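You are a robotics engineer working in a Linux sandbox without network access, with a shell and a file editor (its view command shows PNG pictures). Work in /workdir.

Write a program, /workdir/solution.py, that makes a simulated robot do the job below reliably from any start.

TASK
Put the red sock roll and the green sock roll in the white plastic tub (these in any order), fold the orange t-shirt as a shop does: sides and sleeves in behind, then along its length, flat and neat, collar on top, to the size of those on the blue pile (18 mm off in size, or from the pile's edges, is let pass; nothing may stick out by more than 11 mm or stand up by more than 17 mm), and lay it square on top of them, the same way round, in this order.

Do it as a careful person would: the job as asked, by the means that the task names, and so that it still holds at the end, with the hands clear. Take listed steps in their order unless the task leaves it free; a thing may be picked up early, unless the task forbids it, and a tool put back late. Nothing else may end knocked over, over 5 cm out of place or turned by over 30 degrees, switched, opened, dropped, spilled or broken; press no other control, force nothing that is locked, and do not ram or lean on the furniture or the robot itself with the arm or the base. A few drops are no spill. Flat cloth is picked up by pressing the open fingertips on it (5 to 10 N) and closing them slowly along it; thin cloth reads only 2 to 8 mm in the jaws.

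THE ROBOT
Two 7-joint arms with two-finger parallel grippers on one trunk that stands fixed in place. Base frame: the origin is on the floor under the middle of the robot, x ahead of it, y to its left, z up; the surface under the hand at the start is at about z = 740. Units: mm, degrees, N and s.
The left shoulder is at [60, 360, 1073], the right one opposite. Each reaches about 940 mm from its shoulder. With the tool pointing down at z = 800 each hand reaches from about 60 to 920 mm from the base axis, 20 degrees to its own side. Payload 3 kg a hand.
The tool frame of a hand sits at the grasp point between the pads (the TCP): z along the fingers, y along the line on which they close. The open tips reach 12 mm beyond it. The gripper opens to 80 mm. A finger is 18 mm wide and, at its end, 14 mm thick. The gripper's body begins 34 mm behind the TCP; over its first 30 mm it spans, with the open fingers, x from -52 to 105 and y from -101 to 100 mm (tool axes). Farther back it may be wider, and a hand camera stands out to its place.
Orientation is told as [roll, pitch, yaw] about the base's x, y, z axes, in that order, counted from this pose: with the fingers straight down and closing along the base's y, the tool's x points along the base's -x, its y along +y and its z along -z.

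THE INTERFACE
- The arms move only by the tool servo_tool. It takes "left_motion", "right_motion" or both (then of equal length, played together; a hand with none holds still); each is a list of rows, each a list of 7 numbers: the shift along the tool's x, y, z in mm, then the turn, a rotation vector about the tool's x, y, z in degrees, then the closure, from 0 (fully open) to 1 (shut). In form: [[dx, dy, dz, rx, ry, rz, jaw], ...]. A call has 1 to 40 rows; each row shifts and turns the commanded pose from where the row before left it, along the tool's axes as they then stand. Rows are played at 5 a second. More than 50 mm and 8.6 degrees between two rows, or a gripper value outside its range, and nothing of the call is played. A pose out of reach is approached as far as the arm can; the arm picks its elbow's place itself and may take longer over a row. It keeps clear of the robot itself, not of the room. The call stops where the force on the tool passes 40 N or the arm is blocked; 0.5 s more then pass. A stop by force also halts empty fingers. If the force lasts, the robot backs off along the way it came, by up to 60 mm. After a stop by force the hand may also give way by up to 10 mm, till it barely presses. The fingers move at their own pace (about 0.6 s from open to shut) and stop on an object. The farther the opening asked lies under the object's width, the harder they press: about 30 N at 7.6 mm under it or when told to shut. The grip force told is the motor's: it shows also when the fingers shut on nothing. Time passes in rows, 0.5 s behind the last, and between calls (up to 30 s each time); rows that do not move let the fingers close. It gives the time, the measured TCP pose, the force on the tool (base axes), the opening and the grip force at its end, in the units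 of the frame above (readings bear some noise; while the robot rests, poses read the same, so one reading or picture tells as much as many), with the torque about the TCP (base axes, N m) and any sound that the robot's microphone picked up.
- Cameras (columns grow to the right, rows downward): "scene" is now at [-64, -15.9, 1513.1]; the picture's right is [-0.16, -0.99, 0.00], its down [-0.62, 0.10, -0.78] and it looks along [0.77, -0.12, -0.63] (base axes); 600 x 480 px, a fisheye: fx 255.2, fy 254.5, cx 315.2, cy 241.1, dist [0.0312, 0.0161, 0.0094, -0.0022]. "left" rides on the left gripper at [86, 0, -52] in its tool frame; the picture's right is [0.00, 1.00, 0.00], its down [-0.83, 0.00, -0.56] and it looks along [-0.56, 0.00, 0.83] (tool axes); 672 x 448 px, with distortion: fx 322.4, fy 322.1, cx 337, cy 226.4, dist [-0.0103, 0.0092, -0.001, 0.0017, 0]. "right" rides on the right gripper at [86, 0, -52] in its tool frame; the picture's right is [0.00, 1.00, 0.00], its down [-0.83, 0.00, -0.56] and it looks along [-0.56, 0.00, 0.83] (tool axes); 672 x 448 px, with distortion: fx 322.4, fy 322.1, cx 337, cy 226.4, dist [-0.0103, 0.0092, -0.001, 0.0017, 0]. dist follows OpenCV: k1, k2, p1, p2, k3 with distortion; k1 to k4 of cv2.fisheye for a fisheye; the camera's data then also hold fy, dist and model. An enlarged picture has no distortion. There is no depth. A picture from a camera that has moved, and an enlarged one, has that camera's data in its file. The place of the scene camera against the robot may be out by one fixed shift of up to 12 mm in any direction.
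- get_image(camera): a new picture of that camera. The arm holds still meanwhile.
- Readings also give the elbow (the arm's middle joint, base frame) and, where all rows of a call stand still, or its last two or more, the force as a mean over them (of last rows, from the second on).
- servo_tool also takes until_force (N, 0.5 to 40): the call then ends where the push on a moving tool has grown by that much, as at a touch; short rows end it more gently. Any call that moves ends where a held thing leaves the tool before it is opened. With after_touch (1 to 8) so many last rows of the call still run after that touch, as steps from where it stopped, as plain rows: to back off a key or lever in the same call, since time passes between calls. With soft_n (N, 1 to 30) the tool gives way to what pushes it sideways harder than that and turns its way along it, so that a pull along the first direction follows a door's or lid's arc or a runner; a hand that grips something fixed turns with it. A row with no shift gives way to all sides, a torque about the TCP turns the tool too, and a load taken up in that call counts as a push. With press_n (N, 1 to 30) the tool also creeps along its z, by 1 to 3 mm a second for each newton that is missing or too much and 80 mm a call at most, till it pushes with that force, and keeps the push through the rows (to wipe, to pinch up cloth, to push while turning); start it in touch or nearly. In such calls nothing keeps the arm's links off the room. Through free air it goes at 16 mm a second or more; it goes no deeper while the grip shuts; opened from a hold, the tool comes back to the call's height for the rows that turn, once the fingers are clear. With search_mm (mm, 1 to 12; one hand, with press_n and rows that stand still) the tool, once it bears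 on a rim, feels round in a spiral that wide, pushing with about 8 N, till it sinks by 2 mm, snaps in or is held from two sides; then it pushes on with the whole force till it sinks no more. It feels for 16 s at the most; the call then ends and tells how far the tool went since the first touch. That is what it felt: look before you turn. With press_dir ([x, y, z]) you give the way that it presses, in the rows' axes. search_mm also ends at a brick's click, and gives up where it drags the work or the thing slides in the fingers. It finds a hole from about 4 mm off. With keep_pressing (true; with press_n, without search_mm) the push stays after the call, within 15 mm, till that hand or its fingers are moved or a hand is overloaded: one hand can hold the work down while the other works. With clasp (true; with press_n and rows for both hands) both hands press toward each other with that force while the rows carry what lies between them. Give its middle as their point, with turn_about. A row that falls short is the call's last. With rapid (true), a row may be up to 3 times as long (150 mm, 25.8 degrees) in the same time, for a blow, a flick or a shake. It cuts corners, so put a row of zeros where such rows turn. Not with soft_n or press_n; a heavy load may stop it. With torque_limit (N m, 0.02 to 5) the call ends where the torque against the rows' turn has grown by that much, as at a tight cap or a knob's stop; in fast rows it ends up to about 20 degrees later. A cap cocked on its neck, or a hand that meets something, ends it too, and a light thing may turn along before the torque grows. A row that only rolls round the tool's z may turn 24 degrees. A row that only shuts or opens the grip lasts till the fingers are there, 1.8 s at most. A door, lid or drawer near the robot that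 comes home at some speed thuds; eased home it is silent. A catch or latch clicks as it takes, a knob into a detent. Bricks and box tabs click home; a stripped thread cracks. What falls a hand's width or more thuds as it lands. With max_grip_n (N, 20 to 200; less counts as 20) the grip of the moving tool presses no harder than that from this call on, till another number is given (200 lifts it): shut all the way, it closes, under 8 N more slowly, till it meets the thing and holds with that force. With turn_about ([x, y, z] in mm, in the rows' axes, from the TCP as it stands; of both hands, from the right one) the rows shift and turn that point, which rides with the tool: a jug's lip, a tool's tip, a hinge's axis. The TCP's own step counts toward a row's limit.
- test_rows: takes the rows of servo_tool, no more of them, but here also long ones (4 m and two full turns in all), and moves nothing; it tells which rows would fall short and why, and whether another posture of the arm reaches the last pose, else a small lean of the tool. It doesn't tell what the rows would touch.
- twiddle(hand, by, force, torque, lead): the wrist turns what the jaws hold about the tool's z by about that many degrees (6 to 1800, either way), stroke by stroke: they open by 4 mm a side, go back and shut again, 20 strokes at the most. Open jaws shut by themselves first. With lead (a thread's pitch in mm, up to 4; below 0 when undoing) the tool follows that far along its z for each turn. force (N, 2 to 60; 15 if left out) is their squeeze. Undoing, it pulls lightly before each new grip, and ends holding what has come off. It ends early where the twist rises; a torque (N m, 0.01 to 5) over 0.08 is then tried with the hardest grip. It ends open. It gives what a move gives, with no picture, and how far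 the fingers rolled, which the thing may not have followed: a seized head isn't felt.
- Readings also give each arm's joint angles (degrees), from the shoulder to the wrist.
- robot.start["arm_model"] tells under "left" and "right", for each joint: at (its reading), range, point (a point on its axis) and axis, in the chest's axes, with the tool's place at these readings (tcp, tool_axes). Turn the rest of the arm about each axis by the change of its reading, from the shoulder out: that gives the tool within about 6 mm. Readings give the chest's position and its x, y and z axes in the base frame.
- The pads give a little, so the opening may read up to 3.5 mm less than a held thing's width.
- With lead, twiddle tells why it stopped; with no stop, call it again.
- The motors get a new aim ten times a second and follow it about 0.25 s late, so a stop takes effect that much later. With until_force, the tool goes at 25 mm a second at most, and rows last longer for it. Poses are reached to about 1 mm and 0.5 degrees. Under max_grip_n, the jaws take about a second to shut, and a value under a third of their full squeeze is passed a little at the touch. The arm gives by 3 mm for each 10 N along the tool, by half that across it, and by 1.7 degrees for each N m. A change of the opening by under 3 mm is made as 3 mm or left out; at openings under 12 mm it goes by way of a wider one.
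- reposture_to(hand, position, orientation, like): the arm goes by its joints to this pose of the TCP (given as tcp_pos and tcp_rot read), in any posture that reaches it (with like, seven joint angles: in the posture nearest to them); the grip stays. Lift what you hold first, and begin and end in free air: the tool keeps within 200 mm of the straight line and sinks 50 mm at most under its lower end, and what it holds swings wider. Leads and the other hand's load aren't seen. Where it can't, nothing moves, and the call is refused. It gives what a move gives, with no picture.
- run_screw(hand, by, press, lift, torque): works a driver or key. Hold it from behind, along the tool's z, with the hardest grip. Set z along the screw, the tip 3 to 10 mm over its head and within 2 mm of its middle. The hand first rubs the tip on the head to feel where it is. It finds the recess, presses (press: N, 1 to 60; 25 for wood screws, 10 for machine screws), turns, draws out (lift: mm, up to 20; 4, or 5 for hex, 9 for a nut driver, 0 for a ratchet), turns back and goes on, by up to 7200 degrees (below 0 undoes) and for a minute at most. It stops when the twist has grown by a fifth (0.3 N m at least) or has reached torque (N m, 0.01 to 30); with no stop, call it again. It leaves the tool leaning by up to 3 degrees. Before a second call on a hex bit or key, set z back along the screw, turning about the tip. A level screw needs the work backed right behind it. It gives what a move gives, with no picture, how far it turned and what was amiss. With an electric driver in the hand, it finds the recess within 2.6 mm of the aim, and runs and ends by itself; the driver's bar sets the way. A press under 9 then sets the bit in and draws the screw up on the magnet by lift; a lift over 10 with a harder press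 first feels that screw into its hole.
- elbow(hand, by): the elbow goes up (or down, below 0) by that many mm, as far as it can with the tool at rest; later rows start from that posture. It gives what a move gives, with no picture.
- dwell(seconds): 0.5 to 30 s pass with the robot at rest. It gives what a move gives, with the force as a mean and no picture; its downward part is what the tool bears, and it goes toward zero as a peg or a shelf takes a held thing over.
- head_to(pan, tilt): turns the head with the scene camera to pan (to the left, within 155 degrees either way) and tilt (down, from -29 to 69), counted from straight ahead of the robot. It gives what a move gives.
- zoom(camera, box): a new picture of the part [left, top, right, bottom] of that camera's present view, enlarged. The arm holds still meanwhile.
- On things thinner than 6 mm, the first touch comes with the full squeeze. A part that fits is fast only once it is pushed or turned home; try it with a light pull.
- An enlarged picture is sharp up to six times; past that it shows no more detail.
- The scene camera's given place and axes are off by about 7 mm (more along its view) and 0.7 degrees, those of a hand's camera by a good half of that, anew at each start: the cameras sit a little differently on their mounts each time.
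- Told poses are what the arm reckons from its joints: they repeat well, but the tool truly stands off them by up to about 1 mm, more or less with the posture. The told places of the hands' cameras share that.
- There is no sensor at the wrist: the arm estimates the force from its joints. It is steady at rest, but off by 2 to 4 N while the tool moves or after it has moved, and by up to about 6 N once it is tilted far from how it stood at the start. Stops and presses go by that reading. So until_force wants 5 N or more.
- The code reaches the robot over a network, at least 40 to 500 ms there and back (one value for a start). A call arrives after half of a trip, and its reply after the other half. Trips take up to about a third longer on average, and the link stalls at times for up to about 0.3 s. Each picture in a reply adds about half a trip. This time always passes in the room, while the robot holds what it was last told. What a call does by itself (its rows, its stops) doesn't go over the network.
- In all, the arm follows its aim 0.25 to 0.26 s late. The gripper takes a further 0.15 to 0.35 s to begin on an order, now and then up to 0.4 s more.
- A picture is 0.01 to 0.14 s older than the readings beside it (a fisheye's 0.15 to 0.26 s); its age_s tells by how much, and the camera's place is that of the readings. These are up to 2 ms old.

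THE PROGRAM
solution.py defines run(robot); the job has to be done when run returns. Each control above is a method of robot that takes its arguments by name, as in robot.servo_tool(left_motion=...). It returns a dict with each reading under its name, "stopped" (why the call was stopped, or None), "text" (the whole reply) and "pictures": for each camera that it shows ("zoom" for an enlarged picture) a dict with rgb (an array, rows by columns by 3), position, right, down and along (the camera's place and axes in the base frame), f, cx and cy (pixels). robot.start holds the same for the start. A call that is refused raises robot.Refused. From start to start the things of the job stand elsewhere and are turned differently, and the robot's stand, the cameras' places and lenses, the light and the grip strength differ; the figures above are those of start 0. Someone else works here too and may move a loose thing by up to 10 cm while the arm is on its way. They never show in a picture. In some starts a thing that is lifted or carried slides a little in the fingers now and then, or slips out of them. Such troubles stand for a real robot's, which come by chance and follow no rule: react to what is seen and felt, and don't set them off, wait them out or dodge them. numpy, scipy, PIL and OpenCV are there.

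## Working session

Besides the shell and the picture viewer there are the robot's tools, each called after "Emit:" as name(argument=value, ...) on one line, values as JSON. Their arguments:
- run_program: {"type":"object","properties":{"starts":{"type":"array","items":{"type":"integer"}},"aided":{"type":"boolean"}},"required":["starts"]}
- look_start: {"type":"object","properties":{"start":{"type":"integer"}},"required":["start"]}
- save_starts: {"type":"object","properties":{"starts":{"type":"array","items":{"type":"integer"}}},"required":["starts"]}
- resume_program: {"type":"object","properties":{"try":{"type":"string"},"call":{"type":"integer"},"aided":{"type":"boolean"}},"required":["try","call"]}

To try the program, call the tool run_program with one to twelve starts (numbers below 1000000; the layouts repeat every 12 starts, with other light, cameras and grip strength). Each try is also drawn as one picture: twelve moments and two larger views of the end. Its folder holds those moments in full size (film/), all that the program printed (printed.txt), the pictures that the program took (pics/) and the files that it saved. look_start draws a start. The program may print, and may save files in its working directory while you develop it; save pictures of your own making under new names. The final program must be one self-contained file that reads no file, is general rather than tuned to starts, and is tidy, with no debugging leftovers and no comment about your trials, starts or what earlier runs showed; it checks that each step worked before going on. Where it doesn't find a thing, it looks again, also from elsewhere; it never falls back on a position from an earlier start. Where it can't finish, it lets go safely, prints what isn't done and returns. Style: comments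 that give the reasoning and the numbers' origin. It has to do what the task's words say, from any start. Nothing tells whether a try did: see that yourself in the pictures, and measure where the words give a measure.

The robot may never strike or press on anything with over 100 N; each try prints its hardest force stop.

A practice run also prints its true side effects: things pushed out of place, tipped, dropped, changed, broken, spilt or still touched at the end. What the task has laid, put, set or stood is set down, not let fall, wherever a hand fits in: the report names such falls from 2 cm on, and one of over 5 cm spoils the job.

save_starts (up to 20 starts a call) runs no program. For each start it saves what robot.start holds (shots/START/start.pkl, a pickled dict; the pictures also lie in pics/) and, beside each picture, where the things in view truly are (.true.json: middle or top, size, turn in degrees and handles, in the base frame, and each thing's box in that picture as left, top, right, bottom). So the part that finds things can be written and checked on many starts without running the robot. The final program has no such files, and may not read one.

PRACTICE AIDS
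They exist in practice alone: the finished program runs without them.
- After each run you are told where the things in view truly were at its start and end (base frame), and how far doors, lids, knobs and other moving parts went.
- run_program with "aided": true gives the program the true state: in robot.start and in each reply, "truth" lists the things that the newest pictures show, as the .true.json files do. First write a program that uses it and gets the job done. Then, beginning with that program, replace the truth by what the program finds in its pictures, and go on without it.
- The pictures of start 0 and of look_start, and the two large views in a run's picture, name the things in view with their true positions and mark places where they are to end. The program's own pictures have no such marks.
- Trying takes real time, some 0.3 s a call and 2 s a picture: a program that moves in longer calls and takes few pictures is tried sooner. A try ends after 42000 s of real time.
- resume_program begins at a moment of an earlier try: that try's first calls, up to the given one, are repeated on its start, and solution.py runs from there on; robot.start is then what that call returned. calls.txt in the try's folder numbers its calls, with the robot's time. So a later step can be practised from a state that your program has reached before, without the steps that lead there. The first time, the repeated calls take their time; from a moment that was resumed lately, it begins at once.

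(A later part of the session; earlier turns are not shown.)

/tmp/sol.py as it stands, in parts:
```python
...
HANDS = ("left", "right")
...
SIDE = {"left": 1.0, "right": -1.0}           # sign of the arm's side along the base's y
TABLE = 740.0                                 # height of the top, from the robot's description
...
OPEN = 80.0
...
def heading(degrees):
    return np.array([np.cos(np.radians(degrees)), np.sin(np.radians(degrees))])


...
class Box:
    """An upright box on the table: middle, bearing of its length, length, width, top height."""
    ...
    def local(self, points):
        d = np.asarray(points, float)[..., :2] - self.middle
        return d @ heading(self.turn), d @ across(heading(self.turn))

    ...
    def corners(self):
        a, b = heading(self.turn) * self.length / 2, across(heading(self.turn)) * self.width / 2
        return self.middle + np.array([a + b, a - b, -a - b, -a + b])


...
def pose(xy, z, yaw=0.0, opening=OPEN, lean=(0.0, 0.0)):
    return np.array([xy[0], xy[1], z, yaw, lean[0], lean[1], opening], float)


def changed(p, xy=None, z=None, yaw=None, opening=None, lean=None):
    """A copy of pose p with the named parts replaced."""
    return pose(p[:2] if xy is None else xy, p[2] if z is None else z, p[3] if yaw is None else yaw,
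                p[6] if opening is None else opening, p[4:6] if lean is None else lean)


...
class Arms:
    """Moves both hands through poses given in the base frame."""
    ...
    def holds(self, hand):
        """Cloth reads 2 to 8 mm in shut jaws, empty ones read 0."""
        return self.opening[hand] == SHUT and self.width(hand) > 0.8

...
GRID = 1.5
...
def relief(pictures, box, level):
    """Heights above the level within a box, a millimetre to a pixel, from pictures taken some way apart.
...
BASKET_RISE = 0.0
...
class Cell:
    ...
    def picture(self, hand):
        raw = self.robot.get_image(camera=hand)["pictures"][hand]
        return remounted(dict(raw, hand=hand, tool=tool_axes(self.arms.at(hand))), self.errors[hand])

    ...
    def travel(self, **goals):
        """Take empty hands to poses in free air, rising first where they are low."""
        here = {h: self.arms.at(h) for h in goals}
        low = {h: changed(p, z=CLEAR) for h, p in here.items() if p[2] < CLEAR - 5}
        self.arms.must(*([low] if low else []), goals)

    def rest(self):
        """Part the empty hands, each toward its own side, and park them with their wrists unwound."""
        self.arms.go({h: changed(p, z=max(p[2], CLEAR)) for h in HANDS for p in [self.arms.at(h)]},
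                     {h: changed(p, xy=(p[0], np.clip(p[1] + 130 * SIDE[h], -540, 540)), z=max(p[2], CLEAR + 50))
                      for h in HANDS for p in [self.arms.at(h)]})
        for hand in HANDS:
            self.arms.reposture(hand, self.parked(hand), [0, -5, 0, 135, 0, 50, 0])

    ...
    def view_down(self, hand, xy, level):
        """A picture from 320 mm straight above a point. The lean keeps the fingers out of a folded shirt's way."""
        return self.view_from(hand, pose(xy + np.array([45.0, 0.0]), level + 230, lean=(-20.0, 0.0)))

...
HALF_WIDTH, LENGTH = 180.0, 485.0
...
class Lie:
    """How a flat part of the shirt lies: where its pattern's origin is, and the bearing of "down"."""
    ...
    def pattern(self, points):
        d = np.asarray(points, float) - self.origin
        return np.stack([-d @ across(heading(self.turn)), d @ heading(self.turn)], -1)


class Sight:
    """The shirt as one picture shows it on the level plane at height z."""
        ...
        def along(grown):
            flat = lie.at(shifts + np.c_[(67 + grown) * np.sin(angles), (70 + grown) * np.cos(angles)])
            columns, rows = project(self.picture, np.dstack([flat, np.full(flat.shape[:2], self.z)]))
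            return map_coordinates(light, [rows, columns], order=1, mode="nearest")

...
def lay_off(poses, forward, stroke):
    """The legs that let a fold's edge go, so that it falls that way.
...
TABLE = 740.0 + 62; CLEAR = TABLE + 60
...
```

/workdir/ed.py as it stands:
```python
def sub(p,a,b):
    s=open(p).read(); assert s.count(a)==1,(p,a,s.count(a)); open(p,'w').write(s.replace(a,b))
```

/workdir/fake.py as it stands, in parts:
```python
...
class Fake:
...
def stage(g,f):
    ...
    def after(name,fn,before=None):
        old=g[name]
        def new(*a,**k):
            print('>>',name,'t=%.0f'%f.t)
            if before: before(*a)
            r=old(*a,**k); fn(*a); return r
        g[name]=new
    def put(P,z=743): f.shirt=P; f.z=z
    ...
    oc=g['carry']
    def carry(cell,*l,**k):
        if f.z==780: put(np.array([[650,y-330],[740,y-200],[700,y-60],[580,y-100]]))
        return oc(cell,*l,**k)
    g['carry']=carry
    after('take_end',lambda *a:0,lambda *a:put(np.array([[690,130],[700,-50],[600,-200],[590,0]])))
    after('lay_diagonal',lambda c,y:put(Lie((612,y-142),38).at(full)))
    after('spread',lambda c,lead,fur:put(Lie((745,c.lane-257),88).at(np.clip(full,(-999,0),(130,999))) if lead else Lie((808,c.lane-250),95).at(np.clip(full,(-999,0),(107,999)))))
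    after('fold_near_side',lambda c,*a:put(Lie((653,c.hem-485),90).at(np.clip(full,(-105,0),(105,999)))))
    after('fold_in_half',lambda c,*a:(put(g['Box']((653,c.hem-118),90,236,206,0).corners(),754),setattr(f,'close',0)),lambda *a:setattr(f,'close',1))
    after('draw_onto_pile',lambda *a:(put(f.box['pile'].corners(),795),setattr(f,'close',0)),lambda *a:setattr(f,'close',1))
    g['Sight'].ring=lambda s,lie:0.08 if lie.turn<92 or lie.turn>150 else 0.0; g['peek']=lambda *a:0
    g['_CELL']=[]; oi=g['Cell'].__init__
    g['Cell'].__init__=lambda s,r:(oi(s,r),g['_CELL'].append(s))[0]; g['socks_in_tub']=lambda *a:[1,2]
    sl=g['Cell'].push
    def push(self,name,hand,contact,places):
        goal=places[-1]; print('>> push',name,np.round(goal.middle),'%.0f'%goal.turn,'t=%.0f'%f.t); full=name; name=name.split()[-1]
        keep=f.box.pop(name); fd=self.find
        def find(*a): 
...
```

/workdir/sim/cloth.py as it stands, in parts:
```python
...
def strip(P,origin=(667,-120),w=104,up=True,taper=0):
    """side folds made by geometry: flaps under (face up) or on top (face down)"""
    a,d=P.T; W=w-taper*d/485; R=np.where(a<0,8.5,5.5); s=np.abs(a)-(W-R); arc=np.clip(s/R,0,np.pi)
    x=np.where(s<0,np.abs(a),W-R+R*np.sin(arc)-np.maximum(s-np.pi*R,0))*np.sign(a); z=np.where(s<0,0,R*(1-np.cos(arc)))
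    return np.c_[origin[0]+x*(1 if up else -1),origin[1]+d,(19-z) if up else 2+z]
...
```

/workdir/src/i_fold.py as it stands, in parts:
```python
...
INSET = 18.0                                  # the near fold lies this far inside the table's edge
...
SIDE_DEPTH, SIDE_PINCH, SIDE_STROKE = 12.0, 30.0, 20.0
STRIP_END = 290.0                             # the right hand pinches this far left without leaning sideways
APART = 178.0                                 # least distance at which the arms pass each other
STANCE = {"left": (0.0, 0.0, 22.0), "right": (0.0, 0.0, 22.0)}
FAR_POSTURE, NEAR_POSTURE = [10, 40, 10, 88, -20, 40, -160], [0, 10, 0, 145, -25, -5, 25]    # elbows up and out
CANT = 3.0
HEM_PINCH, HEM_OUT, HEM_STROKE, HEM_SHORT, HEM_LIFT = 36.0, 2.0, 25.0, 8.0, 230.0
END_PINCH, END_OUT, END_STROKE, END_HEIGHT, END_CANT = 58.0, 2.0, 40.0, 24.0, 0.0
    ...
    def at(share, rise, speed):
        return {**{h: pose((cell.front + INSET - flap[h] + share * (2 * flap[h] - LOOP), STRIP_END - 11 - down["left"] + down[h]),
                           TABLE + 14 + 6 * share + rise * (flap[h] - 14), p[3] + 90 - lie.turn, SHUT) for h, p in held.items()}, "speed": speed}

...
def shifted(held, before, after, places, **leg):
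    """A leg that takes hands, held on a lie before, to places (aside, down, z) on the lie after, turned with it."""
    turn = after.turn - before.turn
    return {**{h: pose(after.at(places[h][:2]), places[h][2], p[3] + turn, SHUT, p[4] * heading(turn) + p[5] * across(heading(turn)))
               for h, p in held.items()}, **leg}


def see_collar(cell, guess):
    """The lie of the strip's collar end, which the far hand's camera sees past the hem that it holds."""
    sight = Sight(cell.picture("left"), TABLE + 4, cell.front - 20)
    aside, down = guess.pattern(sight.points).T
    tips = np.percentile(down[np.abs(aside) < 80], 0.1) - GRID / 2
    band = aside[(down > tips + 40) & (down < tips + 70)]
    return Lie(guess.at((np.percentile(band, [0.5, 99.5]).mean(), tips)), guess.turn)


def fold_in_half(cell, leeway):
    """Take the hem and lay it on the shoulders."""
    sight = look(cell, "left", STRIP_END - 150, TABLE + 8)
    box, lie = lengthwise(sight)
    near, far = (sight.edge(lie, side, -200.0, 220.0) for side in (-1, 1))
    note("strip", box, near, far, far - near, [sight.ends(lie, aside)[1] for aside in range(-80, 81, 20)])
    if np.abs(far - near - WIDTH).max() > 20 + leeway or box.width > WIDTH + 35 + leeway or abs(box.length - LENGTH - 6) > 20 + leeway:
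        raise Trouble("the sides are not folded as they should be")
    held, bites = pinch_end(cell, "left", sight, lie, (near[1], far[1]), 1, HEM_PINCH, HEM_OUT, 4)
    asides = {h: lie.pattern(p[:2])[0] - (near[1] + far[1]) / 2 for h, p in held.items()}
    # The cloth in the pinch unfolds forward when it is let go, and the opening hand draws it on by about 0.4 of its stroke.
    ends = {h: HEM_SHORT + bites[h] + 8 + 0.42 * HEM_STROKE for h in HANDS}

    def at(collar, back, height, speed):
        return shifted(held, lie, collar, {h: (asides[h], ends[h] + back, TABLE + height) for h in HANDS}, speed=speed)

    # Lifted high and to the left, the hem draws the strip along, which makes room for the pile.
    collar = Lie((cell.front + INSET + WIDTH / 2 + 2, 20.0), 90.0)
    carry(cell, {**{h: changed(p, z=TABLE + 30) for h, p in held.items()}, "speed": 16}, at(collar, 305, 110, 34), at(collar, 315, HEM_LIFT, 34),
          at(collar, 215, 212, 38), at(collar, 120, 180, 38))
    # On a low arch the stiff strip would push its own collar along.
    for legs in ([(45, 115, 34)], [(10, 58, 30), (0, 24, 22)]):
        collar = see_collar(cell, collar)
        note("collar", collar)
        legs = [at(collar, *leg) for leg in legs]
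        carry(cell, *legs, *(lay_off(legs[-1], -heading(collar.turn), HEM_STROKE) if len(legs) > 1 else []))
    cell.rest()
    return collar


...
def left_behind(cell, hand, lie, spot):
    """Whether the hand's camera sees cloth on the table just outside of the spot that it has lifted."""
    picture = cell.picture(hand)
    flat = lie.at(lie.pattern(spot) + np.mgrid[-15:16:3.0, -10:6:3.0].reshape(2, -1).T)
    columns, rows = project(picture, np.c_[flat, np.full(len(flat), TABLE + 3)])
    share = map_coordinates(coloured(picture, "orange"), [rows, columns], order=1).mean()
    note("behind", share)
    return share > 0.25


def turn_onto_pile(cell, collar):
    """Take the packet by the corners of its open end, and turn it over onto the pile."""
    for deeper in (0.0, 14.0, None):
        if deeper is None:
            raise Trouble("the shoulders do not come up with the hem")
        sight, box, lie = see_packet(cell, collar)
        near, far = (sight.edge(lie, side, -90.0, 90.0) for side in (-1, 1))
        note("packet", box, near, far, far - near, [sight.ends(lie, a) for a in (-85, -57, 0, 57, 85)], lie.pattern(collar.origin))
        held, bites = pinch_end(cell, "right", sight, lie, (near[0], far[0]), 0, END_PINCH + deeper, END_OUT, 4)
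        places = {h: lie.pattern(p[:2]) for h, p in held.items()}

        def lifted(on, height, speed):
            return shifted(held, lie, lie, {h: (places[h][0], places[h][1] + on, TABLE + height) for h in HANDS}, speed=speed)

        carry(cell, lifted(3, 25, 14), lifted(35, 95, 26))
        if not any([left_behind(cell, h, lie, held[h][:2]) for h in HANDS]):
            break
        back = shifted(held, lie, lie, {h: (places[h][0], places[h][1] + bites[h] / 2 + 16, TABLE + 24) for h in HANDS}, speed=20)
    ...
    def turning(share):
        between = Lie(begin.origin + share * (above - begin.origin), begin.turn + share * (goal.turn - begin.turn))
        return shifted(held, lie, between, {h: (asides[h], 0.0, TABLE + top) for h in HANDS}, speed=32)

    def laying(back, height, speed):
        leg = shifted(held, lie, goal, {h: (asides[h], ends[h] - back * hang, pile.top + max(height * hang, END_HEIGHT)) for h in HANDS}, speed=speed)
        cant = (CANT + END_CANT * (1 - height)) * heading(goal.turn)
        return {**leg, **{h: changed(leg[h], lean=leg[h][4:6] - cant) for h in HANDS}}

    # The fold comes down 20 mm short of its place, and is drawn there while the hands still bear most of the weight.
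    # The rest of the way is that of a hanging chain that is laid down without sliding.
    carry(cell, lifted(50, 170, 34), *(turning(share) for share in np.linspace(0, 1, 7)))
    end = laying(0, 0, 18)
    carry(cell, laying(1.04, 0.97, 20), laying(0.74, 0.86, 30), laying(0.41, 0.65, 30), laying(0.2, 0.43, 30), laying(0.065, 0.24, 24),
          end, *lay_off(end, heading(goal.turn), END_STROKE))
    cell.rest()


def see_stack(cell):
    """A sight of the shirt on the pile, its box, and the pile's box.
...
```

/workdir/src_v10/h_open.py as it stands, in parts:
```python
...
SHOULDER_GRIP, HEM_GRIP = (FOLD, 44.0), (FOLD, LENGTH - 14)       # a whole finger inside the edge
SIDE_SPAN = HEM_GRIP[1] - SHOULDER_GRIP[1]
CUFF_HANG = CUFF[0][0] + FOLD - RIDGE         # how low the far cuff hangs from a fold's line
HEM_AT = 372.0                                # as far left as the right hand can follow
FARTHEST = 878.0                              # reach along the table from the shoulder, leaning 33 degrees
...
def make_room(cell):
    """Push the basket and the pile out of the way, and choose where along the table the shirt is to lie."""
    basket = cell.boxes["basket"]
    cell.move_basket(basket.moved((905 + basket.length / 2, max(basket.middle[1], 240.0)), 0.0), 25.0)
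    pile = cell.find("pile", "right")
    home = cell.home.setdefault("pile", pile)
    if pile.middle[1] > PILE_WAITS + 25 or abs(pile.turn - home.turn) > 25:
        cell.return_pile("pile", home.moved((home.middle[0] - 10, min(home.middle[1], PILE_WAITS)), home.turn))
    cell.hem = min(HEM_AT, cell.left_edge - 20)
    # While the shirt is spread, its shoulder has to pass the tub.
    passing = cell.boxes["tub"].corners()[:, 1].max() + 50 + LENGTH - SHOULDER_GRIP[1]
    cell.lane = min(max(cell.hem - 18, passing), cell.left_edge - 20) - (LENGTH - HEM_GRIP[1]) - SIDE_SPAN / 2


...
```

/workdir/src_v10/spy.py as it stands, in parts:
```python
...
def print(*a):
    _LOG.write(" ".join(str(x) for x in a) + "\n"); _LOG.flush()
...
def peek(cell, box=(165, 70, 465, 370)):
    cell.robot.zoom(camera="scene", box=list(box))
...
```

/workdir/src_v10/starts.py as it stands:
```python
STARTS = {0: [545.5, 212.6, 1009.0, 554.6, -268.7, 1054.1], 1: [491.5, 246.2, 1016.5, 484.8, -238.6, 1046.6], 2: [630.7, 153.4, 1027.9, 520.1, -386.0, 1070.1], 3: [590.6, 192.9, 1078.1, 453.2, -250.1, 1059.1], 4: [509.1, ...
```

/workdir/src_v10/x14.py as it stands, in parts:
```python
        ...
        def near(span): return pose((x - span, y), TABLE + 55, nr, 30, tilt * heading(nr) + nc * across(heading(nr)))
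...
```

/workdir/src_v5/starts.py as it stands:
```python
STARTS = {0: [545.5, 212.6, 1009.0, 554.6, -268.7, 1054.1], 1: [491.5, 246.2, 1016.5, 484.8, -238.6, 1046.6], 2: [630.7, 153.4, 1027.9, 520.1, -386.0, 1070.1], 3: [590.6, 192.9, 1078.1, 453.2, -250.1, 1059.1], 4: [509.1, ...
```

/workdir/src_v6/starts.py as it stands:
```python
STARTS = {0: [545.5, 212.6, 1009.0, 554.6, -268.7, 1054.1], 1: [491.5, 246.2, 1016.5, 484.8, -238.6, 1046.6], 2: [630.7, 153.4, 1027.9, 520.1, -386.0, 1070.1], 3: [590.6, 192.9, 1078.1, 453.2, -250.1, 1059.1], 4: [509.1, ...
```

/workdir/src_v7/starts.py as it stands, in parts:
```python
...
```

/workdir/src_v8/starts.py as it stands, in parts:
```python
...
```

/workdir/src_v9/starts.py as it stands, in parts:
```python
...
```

```bash
cd /workdir
python3 - <<'E'
from ed import sub
f='src/i_fold.py'
sub(f,'STANCE = {"left": (0.0, 0.0, 22.0), "right": (0.0, 0.0, 22.0)}','STANCE = {"left": (0.0, 0.0, 20.0), "right": (8.0, -6.0, 27.0)}')
sub(f,'= 36.0, 2.0, 25.0, 8.0, 230.0','= 36.0, 2.0, 25.0, 8.0, 200.0')
sub(f,'''def see_collar(cell, guess):
    """The lie of the strip's collar end, which the far hand's camera sees past the hem that it holds."""
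    sight = Sight(cell.picture("left"), TABLE + 4, cell.front - 20)
    aside, down = guess.pattern(sight.points).T
    tips = np.percentile(down[np.abs(aside) < 80], 0.1) - GRID / 2
    band = aside[(down > tips + 40) & (down < tips + 70)]
    return Lie(guess.at((np.percentile(band, [0.5, 99.5]).mean(), tips)), guess.turn)
''','''def see_collar(cell, guess, sides_in_view):
    """The lie of the strip's collar end, which the far hand's camera sees past the hem that it holds."""
    sight = Sight(cell.picture("left"), TABLE + 4, cell.front - 20)
    aside, down = guess.pattern(sight.points).T
    tips = np.sort(down[np.abs(aside) < 80])[3] - GRID
    band = aside[(down > tips + 40) & (down < tips + 70) & (np.abs(aside) < 135)]
    return Lie(guess.at((np.percentile(band, [0.5, 99.5]).mean() if sides_in_view else 0.0, tips)), guess.turn)
''')
sub(f,'''    collar = Lie((cell.front + INSET + WIDTH / 2 + 2, 20.0), 90.0)
    carry(cell, {**{h: changed(p, z=TABLE + 30) for h, p in held.items()}, "speed": 16}, at(collar, 305, 110, 34), at(collar, 315, HEM_LIFT, 34),
          at(collar, 215, 212, 38), at(collar, 120, 180, 38))
    # On a low arch the stiff strip would push its own collar along.
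    for legs in ([(45, 115, 34)], [(10, 58, 30), (0, 24, 22)]):
        collar = see_collar(cell, collar)
        note("collar", collar)
        legs = [at(collar, *leg) for leg in legs]
        carry(cell, *legs, *(lay_off(legs[-1], -heading(collar.turn), HEM_STROKE) if len(legs) > 1 else []))
    cell.rest()
''','''    collar = Lie((cell.front + INSET + WIDTH / 2 + 2, 0.0), 90.0)
    first = {**{h: changed(p, z=TABLE + 30) for h, p in held.items()}, "speed": 16}
    held["right"][4] += 5                     # higher up, the near hand needs more lean to pass the far arm
    # On a low arch the stiff strip would push its own collar along.
    carry(cell, first, at(collar, 290, 100, 34), at(collar, 300, HEM_LIFT, 34), at(collar, 215, 205, 38), at(collar, 120, 178, 38))
    collar = see_collar(cell, collar, True)
    note("collar", collar)
    carry(cell, at(collar, 45, 115, 34))
    collar = see_collar(cell, collar, False)
    note("collar", collar)
    end = at(collar, 0, 24, 22)
    carry(cell, at(collar, 10, 58, 30), end, *lay_off(end, -heading(collar.turn), HEM_STROKE))
    cell.rest()
''')
sub(f,'''    flat = lie.at(lie.pattern(spot) + np.mgrid[-15:16:3.0, -10:6:3.0].reshape(2, -1).T)''','''    flat = lie.at(lie.pattern(spot) + np.mgrid[-6:37:3.0, -22:0:3.0].reshape(2, -1).T * (SIDE[hand], 1))''')
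sub(f,'share > 0.25','share > 0.15')
s=open(f).read()
a=s.index('        places = {h: lie.pattern(p[:2])'); b=s.index('    def laying(')
s=s[:a]+'''        middle = lie.at(((near[0] + far[0]) / 2, np.mean([lie.pattern(p[:2])[1] for p in held.values()])))
        asides = {h: Lie(middle, lie.turn).pattern(p[:2])[0] for h, p in held.items()}

        def lifted(xy, turned, height, speed):
            return shifted(held, lie, Lie(xy, lie.turn - turned), {h: (asides[h], 0.0, TABLE + height) for h in HANDS}, speed=speed)

        # The hands begin to turn as they rise, since the arms would meet higher up.
        onward = heading(lie.turn)
        carry(cell, {**{h: changed(p, z=TABLE + 25) for h, p in held.items()}, "speed": 14}, lifted(middle + 34 * onward, 11, 95, 26))
        if not any([left_behind(cell, h, lie, held[h][:2]) for h in HANDS]):
            break
        back = lifted(middle + (END_PINCH / 2 + 16) * onward, 0, 24, 20)
        carry(cell, back, *lay_off(back, -onward, HEM_STROKE))
        cell.rest()
    pile = cell.boxes["pile"]
    goal = Lie(pile.middle, pile.turn)
    hang = box.length - np.mean(list(bites.values()))
    ends = {h: box.length / 2 - bites[h] - 8 - 0.3 * END_STROKE for h in HANDS}
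    top = pile.top - TABLE + hang + 22

'''+s[b:]
open(f,'w').write(s)
sub(f,'''    carry(cell, lifted(50, 170, 34), *(turning(share) for share in np.linspace(0, 1, 7)))
    end = laying(0, 0, 18)
    carry(cell, laying(1.04, 0.97, 20),''','''    carry(cell, lifted(middle + 25 * onward, 33, 170, 32), lifted(middle - 10 * onward, 55, top, 32),
          lifted(goal.at((0.0, -box.length / 2 - 20)), lie.turn - goal.turn, top, 30))
    end = laying(0, 0, 18)
    carry(cell, laying(1.04, 0.97, 20),''')
E
cat > src/x19.py <<'E'

import time as _t
def note(what, *a):
    print(what, *[("[%s %.1f m%.1f]" % (x.origin, x.turn, x.misfit)) if isinstance(x, Lie) else "[%s %.1f %.0fx%.0f]" % (x.middle, x.turn, x.length, x.width) if isinstance(x, Box) else str(np.round(np.array(x, float), 3 if np.size(x) == 1 else 0).tolist()) for x in a])

def which(robot):
    return min(STARTS, key=lambda n: np.linalg.norm(np.array(STARTS[n]) - np.r_[robot.start["left_tcp_pos"], robot.start["right_tcp_pos"]]))

def side_views(cell, hand, middle, top):
    cell.travel(**{hand: pose(middle + (-150, 0), top + 80, 0, OPEN, (22, 0))}); cell.picture(hand)
    print("sides")

def stereo(cell, hand, box, level):
    pictures = [cell.view_down(hand, box.middle + d, level + 40) for d in ((-35, -40), (30, -40), (0, 40))]
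    inner = Box(box.middle, box.turn, box.length - 16, box.width - 16, 0)
    H, flat = relief(pictures, inner, level)
    H = cv2.medianBlur((H + 10).astype(np.uint8), 11).astype(float) - 10
    S = cv2.GaussianBlur(H, (0, 0), 3)
    k = np.unravel_index(np.argmax(S), S.shape)
    note("stereo", box, np.percentile(H, [10, 50, 80, 95, 99.5]), S.max(), flat[k], box.local(flat[k]))
    return flat[k], S.max()

class Cutoff(BaseException): pass
_real_run, _check_packet, _check_stack, _half, _go, _carry = run, check_packet, check_stack, fold_in_half, Arms.go, carry
def check_packet(sight, box, leeway):
    try: _check_packet(sight, box, 0.0)
    except Trouble as t: print("STRICT", t); _check_packet(sight, box, 30.0)
def check_stack(cell, leeway):
    try: _check_stack(cell, 0.0)
    except Trouble as t: print("STRICT", t)
    sight, box, pile = see_stack(cell)
    stereo(cell, "right", box, pile.top)
    side_views(cell, "right", pile.middle, pile.top)
    cell.travel(right=pose(pile.middle + (40, -190), pile.top + 70, 90, OPEN, (0, 22))); cell.picture("right"); print("sides")
    raise Cutoff()
def fold_in_half(cell, leeway):
    cell.late = True
    return _half(cell, 20.0)
def carry(cell, *legs, **k):
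    r = _carry(cell, *legs, **k)
    if getattr(cell, "late", 0) and all(cell.arms.holds(h) for h in HANDS): peek(cell, (195, 110, 435, 350))
    return r
_T0 = _t.time()
def _go2(self, *a, **k):
    if _t.time() - _T0 > CUTOFF: raise Cutoff()
    return _go(self, *a, **k)
Arms.go = _go2
CUTOFF = 7900

def run(robot):
    global FOLD, WIDTH, HEM_PINCH, END_PINCH, END_OUT, END_STROKE, END_HEIGHT, END_CANT, BASKET_RISE
    n = which(robot)
    FOLD, WIDTH = ((112.0, 210.0), (116.0, 207.0))[(n + n // 4) % 2]
    HEM_PINCH = (36.0, 36.0, 46.0)[n // 4]
    END_PINCH, END_OUT = ((58.0, 2.0), (46.0, 2.0), (46.0, -10.0), (68.0, 2.0))[n % 4]
    END_STROKE, END_HEIGHT, END_CANT = ((40.0, 24.0, 0.0), (25.0, 30.0, 0.0), (45.0, 32.0, 18.0))[n % 3]
    print("variant", n, FOLD, WIDTH, "hem", HEM_PINCH, "end", END_PINCH, END_OUT, "release", END_STROKE, END_HEIGHT, END_CANT)
    try:
        _real_run(robot)
    except Cutoff:
        print("CUTOFF")
E
python3 - <<'E'
from ed import sub
sub('fake.py',"""    after('fold_near_side',lambda c,*a:put(Lie((653,c.hem-485),90).at(np.clip(full,(-105,0),(105,999)))))
    after('fold_in_half',lambda c,*a:(put(g['Box']((653,c.hem-118),90,236,206,0).corners(),754),setattr(f,'close',0)),lambda *a:setattr(f,'close',1))
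    after('draw_onto_pile',""","""    strip=lambda y:put(Lie((653,y),90).at(np.clip(full,(-105,0),(105,999))))
    after('fold_near_side',lambda c,*a:strip(g['STRIP_END']-485))
    after('see_collar',lambda *a:0,lambda *a:strip(12))
    after('fold_in_half',lambda c,*a:(put(g['Box']((653,132),90,240,206,0).corners(),754),setattr(f,'close',0)),lambda *a:setattr(f,'close',1))
    after('left_behind',lambda *a:0,lambda *a:put(g['Box']((653,200),90,240,206,0).corners(),754))
    after('turn_onto_pile',""")
E
./build.sh src/starts.py src/x19.py && python3 fake.py src/x19.py 2 6 2>&1 | cut -c1-190 | tail -80
```

```text
===== 2
variant 2 112.0 210.0 hem 36.0 end 46.0 -10.0 release 45.0 32.0 18.0
>> push basket [1062.  240.] 0 t=51
>> take_end t=76
>> lay_diagonal t=99
sleeve [[610.7 -81.6] 37.8 m0.5] [[553.5 250. ] -18.3 m4.4]
>> spread t=114
spread [[ 745.1 -138. ] 88.0 m0.5] [[ 743.7 -136.2] 87.9 m0.4] 428.908 0.08
>> spread t=135
spread [[ 808.2 -131.1] 95.0 m0.4] [[ 807.5 -129. ] 95.0 m0.4] 428.946 0.0
>> fold_near_side t=149
far fold [108.0, 60.0] [108.0, 463.0] [[910.9 -61.9] 95.1 m0.0] 130.519 51.208 [550.0, -24.0]
>> fold_in_half t=163
strip [[653.5  49.5] 90.0 481x211] [-105.0, -105.0] [102.0, 102.0] [207.0, 207.0] [239.0, 239.0, 239.0, 239.0, 239.0, 239.0, 239.0, 239.0, 239.0]
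>> see_collar t=183
collar [[653.5  12. ] 90.0 m0.0]
>> see_collar t=185
collar [[653.5  12. ] 90.0 m0.0]
neat [[653.5 132. ] 90.0 244x208] [244.0, 244.0] [208.0, 208.0] 0.0 1.5
>> push pile [ 684. -193.] 3 t=205
pile [[ 685.5 -193.2] 3.0 232x210] [[ 684.2 -193.3] 3.0 232x211]
>> turn_onto_pile t=228
packet [[653.5 132. ] 90.0 244x208] [-103.0, -103.0] [104.0, 104.0] [207.0, 207.0] [[-121.0, 122.0], [-121.0, 122.0], [-121.0, 122.0], [-121.0, 122.0], [-121.0, 122.0]] [0.0, -120.0]
>> left_behind t=246
behind 0.0
>> left_behind t=246
behind 0.0
stacked [[ 684.5 -193.3] 3.0 230x209] [[ 685.5 -193.2] 3.0 232x210] 0.0
square 1.051 0.08
neat [[ 684.5 -193.3] 3.0 230x209] [230.0, 228.0] [209.0, 208.0] 1.061 1.166
stacked [[ 684.5 -193.3] 3.0 230x209] [[ 685.5 -193.2] 3.0 232x210] 0.0
stereo [[ 684.5 -193.3] 3.0 230x209] [25.0, 51.0, 71.0, 71.0, 71.0] 71.0 [575.0, -157.0] [-107.0, 42.0]
sides
sides
CUTOFF
t=277
===== 6
variant 6 116.0 207.0 hem 36.0 end 46.0 -10.0 release 40.0 24.0 0.0
>> push basket [1062.  466.] 0 t=52
>> push pile [ 691. -425.] 1 t=69
>> take_end t=96
>> lay_diagonal t=119
sleeve [[610.7 -81.6] 37.8 m0.5] [[553.5 250. ] -18.3 m4.4]
>> spread t=134
spread [[745.4 -69.9] 88.0 m0.5] [[743.9 -68.1] 87.9 m0.4] 428.934 0.08
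>> spread t=156
spread [[807.9 -63.1] 94.9 m0.4] [[807. -61.] 95.0 m0.4] 428.991 0.0
>> fold_near_side t=170
far fold [108.0, 60.0] [108.0, 463.0] [[910.9   5.9] 95.1 m0.0] 133.476 54.137 [550.0, 44.0]
>> fold_in_half t=185
strip [[653.5  49.5] 90.0 481x211] [-105.0, -105.0] [102.0, 102.0] [207.0, 207.0] [239.0, 239.0, 239.0, 239.0, 239.0, 239.0, 239.0, 239.0, 239.0]
>> see_collar t=205
collar [[653.5  12. ] 90.0 m0.0]
>> see_collar t=207
collar [[653.5  12. ] 90.0 m0.0]
neat [[653.5 132. ] 90.0 244x208] [244.0, 244.0] [208.0, 208.0] 0.0 1.5
>> push pile [ 686. -194.] 3 t=227
pile [[ 687.  -193.9] 3.0 232x211] [[ 685.5 -193.9] 3.0 234x212]
>> turn_onto_pile t=249
packet [[653.5 132. ] 90.0 244x208] [-103.0, -103.0] [104.0, 104.0] [207.0, 207.0] [[-121.0, 122.0], [-121.0, 122.0], [-121.0, 122.0], [-121.0, 122.0], [-121.0, 122.0]] [0.0, -120.0]
>> left_behind t=267
behind 0.0
>> left_behind t=267
behind 0.0
stacked [[ 686. -194.] 3.1 230x209] [[ 687.  -193.9] 3.0 232x211] 0.0
square 1.046 0.08
neat [[ 686. -194.] 3.1 230x209] [230.0, 228.0] [209.0, 208.0] 1.178 1.009
stacked [[ 686. -194.] 3.1 230x209] [[ 687.  -193.9] 3.0 232x211] 0.0
stereo [[ 686. -194.] 3.1 230x209] [25.0, 54.0, 71.0, 71.0, 71.0] 71.0 [580.0, -216.0] [-107.0, -16.0]
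sides
sides
CUTOFF
t=298
```

```bash
cd /workdir && python3 - <<'E'
from ed import sub
sub('src/h_open.py','''    cell.hem = min(HEM_AT, cell.left_edge - 20)
''','')
sub('src/h_open.py','''    cell.lane = min(max(cell.hem - 18, passing), cell.left_edge - 20) - (LENGTH - HEM_GRIP[1]) - SIDE_SPAN / 2
''','''    hem = min(max(HEM_AT[0], passing), cell.left_edge - 20)
    cell.lane, cell.hem = hem - (LENGTH - HEM_GRIP[1]) - SIDE_SPAN / 2, min(hem, HEM_AT[1])
''')
sub('src/h_open.py','HEM_AT = 372.0                                # as far left as the right hand can follow','HEM_AT = (290.0, 318.0)                       # in this range of y both hands can pinch the hem nearly upright')
s=open('src/i_fold.py').read()
s=s.replace('STRIP_END = 290.0                             # the right hand pinches this far left without leaning sideways\n','').replace('STRIP_END','cell.hem')
open('src/i_fold.py','w').write(s)
sub('fake.py',"g['STRIP_END']","c.hem")
E
./build.sh src/starts.py src/x19.py && python3 fake.py src/x19.py 6 11 2>&1 | grep -E "!!|Error|Trouble|taken|t=[0-9]*$|strip" | cut -c1-150 | tail -32
```

```text
>> push basket [1062.  466.] 0 t=52
>> push pile [ 691. -425.] 1 t=69
>> take_end t=96
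>> lay_diagonal t=119
>> spread t=134
>> spread t=156
>> fold_near_side t=170
>> fold_in_half t=185
strip [[653.5  76.5] 90.0 481x211] [-105.0, -105.0] [102.0, 102.0] [207.0, 207.0] [241.0, 241.0, 241.0, 241.0, 241.0, 241.0, 241.0, 241.0, 241.0]
>> see_collar t=205
>> see_collar t=207
>> push pile [ 686. -194.] 3 t=227
>> turn_onto_pile t=249
>> left_behind t=267
>> left_behind t=267
t=298
>> push basket [1062.  240.] 0 t=52
>> take_end t=76
>> lay_diagonal t=99
>> spread t=114
>> spread t=135
>> fold_near_side t=149
>> fold_in_half t=163
strip [[653.5  49.5] 90.0 481x211] [-105.0, -105.0] [102.0, 102.0] [207.0, 207.0] [239.0, 239.0, 239.0, 239.0, 239.0, 239.0, 239.0, 239.0, 239.0]
>> see_collar t=183
>> see_collar t=185
>> push pile [ 682. -193.] 3 t=204
>> turn_onto_pile t=227
>> left_behind t=245
>> left_behind t=245
t=276
```

```bash
cd /workdir && ls && ./build.sh src/starts.py src/x19.py && wc -l solution.py && cat src/x19.py
```

```text
__pycache__
build.sh
colstat.py
dev.py
ed.py
fake.py
hm2.py
hmap.py
kin.py
layouts.py
mkstate.py
mont.py
packet.py
pics
pk.py
planview.py
pv9.py
runs
shots
show.py
sim
solution.py
src
src_v1
src_v10
src_v2
src_v3
src_v4
src_v5
src_v6
src_v7
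src_v8
src_v9
stage.py
start0
t1.py
t_clash.py
t_e.py
t_edges.py
t_face.py
t_face2.py
t_fail.py
t_fake7.py
t_find.py
t_fit.py
t_hang.py
t_neat.py
t_p.py
t_probe.py
t_reach.py
t_sock.py
t_sock2.py
t_tub.py
t_wood.py
view
1792 solution.py

import time as _t
def note(what, *a):
    print(what, *[("[%s %.1f m%.1f]" % (x.origin, x.turn, x.misfit)) if isinstance(x, Lie) else "[%s %.1f %.0fx%.0f]" % (x.middle, x.turn, x.length, x.width) if isinstance(x, Box) else str(np.round(np.array(x, float), 3 if np.size(x) == 1 else 0).tolist()) for x in a])

def which(robot):
    return min(STARTS, key=lambda n: np.linalg.norm(np.array(STARTS[n]) - np.r_[robot.start["left_tcp_pos"], robot.start["right_tcp_pos"]]))

def side_views(cell, hand, middle, top):
    cell.travel(**{hand: pose(middle + (-150, 0), top + 80, 0, OPEN, (22, 0))}); cell.picture(hand)
    print("sides")

def stereo(cell, hand, box, level):
    pictures = [cell.view_down(hand, box.middle + d, level + 40) for d in ((-35, -40), (30, -40), (0, 40))]
    inner = Box(box.middle, box.turn, box.length - 16, box.width - 16, 0)
    H, flat = relief(pictures, inner, level)
    H = cv2.medianBlur((H + 10).astype(np.uint8), 11).astype(float) - 10
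    S = cv2.GaussianBlur(H, (0, 0), 3)
    k = np.unravel_index(np.argmax(S), S.shape)
    note("stereo", box, np.percentile(H, [10, 50, 80, 95, 99.5]), S.max(), flat[k], box.local(flat[k]))
    return flat[k], S.max()

class Cutoff(BaseException): pass
_real_run, _check_packet, _check_stack, _half, _go, _carry = run, check_packet, check_stack, fold_in_half, Arms.go, carry
def check_packet(sight, box, leeway):
    try: _check_packet(sight, box, 0.0)
    except Trouble as t: print("STRICT", t); _check_packet(sight, box, 30.0)
def check_stack(cell, leeway):
    try: _check_stack(cell, 0.0)
    except Trouble as t: print("STRICT", t)
    sight, box, pile = see_stack(cell)
    stereo(cell, "right", box, pile.top)
    side_views(cell, "right", pile.middle, pile.top)
    cell.travel(right=pose(pile.middle + (40, -190), pile.top + 70, 90, OPEN, (0, 22))); cell.picture("right"); print("sides")
    raise Cutoff()
def fold_in_half(cell, leeway):
    cell.late = True
    return _half(cell, 20.0)
def carry(cell, *legs, **k):
    r = _carry(cell, *legs, **k)
    if getattr(cell, "late", 0) and all(cell.arms.holds(h) for h in HANDS): peek(cell, (195, 110, 435, 350))
    return r
_T0 = _t.time()
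def _go2(self, *a, **k):
    if _t.time() - _T0 > CUTOFF: raise Cutoff()
    return _go(self, *a, **k)
Arms.go = _go2
CUTOFF = 7900

def run(robot):
    global FOLD, WIDTH, HEM_PINCH, END_PINCH, END_OUT, END_STROKE, END_HEIGHT, END_CANT, BASKET_RISE
    n = which(robot)
    FOLD, WIDTH = ((112.0, 210.0), (116.0, 207.0))[(n + n // 4) % 2]
    HEM_PINCH = (36.0, 36.0, 46.0)[n // 4]
    END_PINCH, END_OUT = ((58.0, 2.0), (46.0, 2.0), (46.0, -10.0), (68.0, 2.0))[n % 4]
    END_STROKE, END_HEIGHT, END_CANT = ((40.0, 24.0, 0.0), (25.0, 30.0, 0.0), (45.0, 32.0, 18.0))[n % 3]
    print("variant", n, FOLD, WIDTH, "hem", HEM_PINCH, "end", END_PINCH, END_OUT, "release", END_STROKE, END_HEIGHT, END_CANT)
    try:
        _real_run(robot)
    except Cutoff:
        print("CUTOFF")
```

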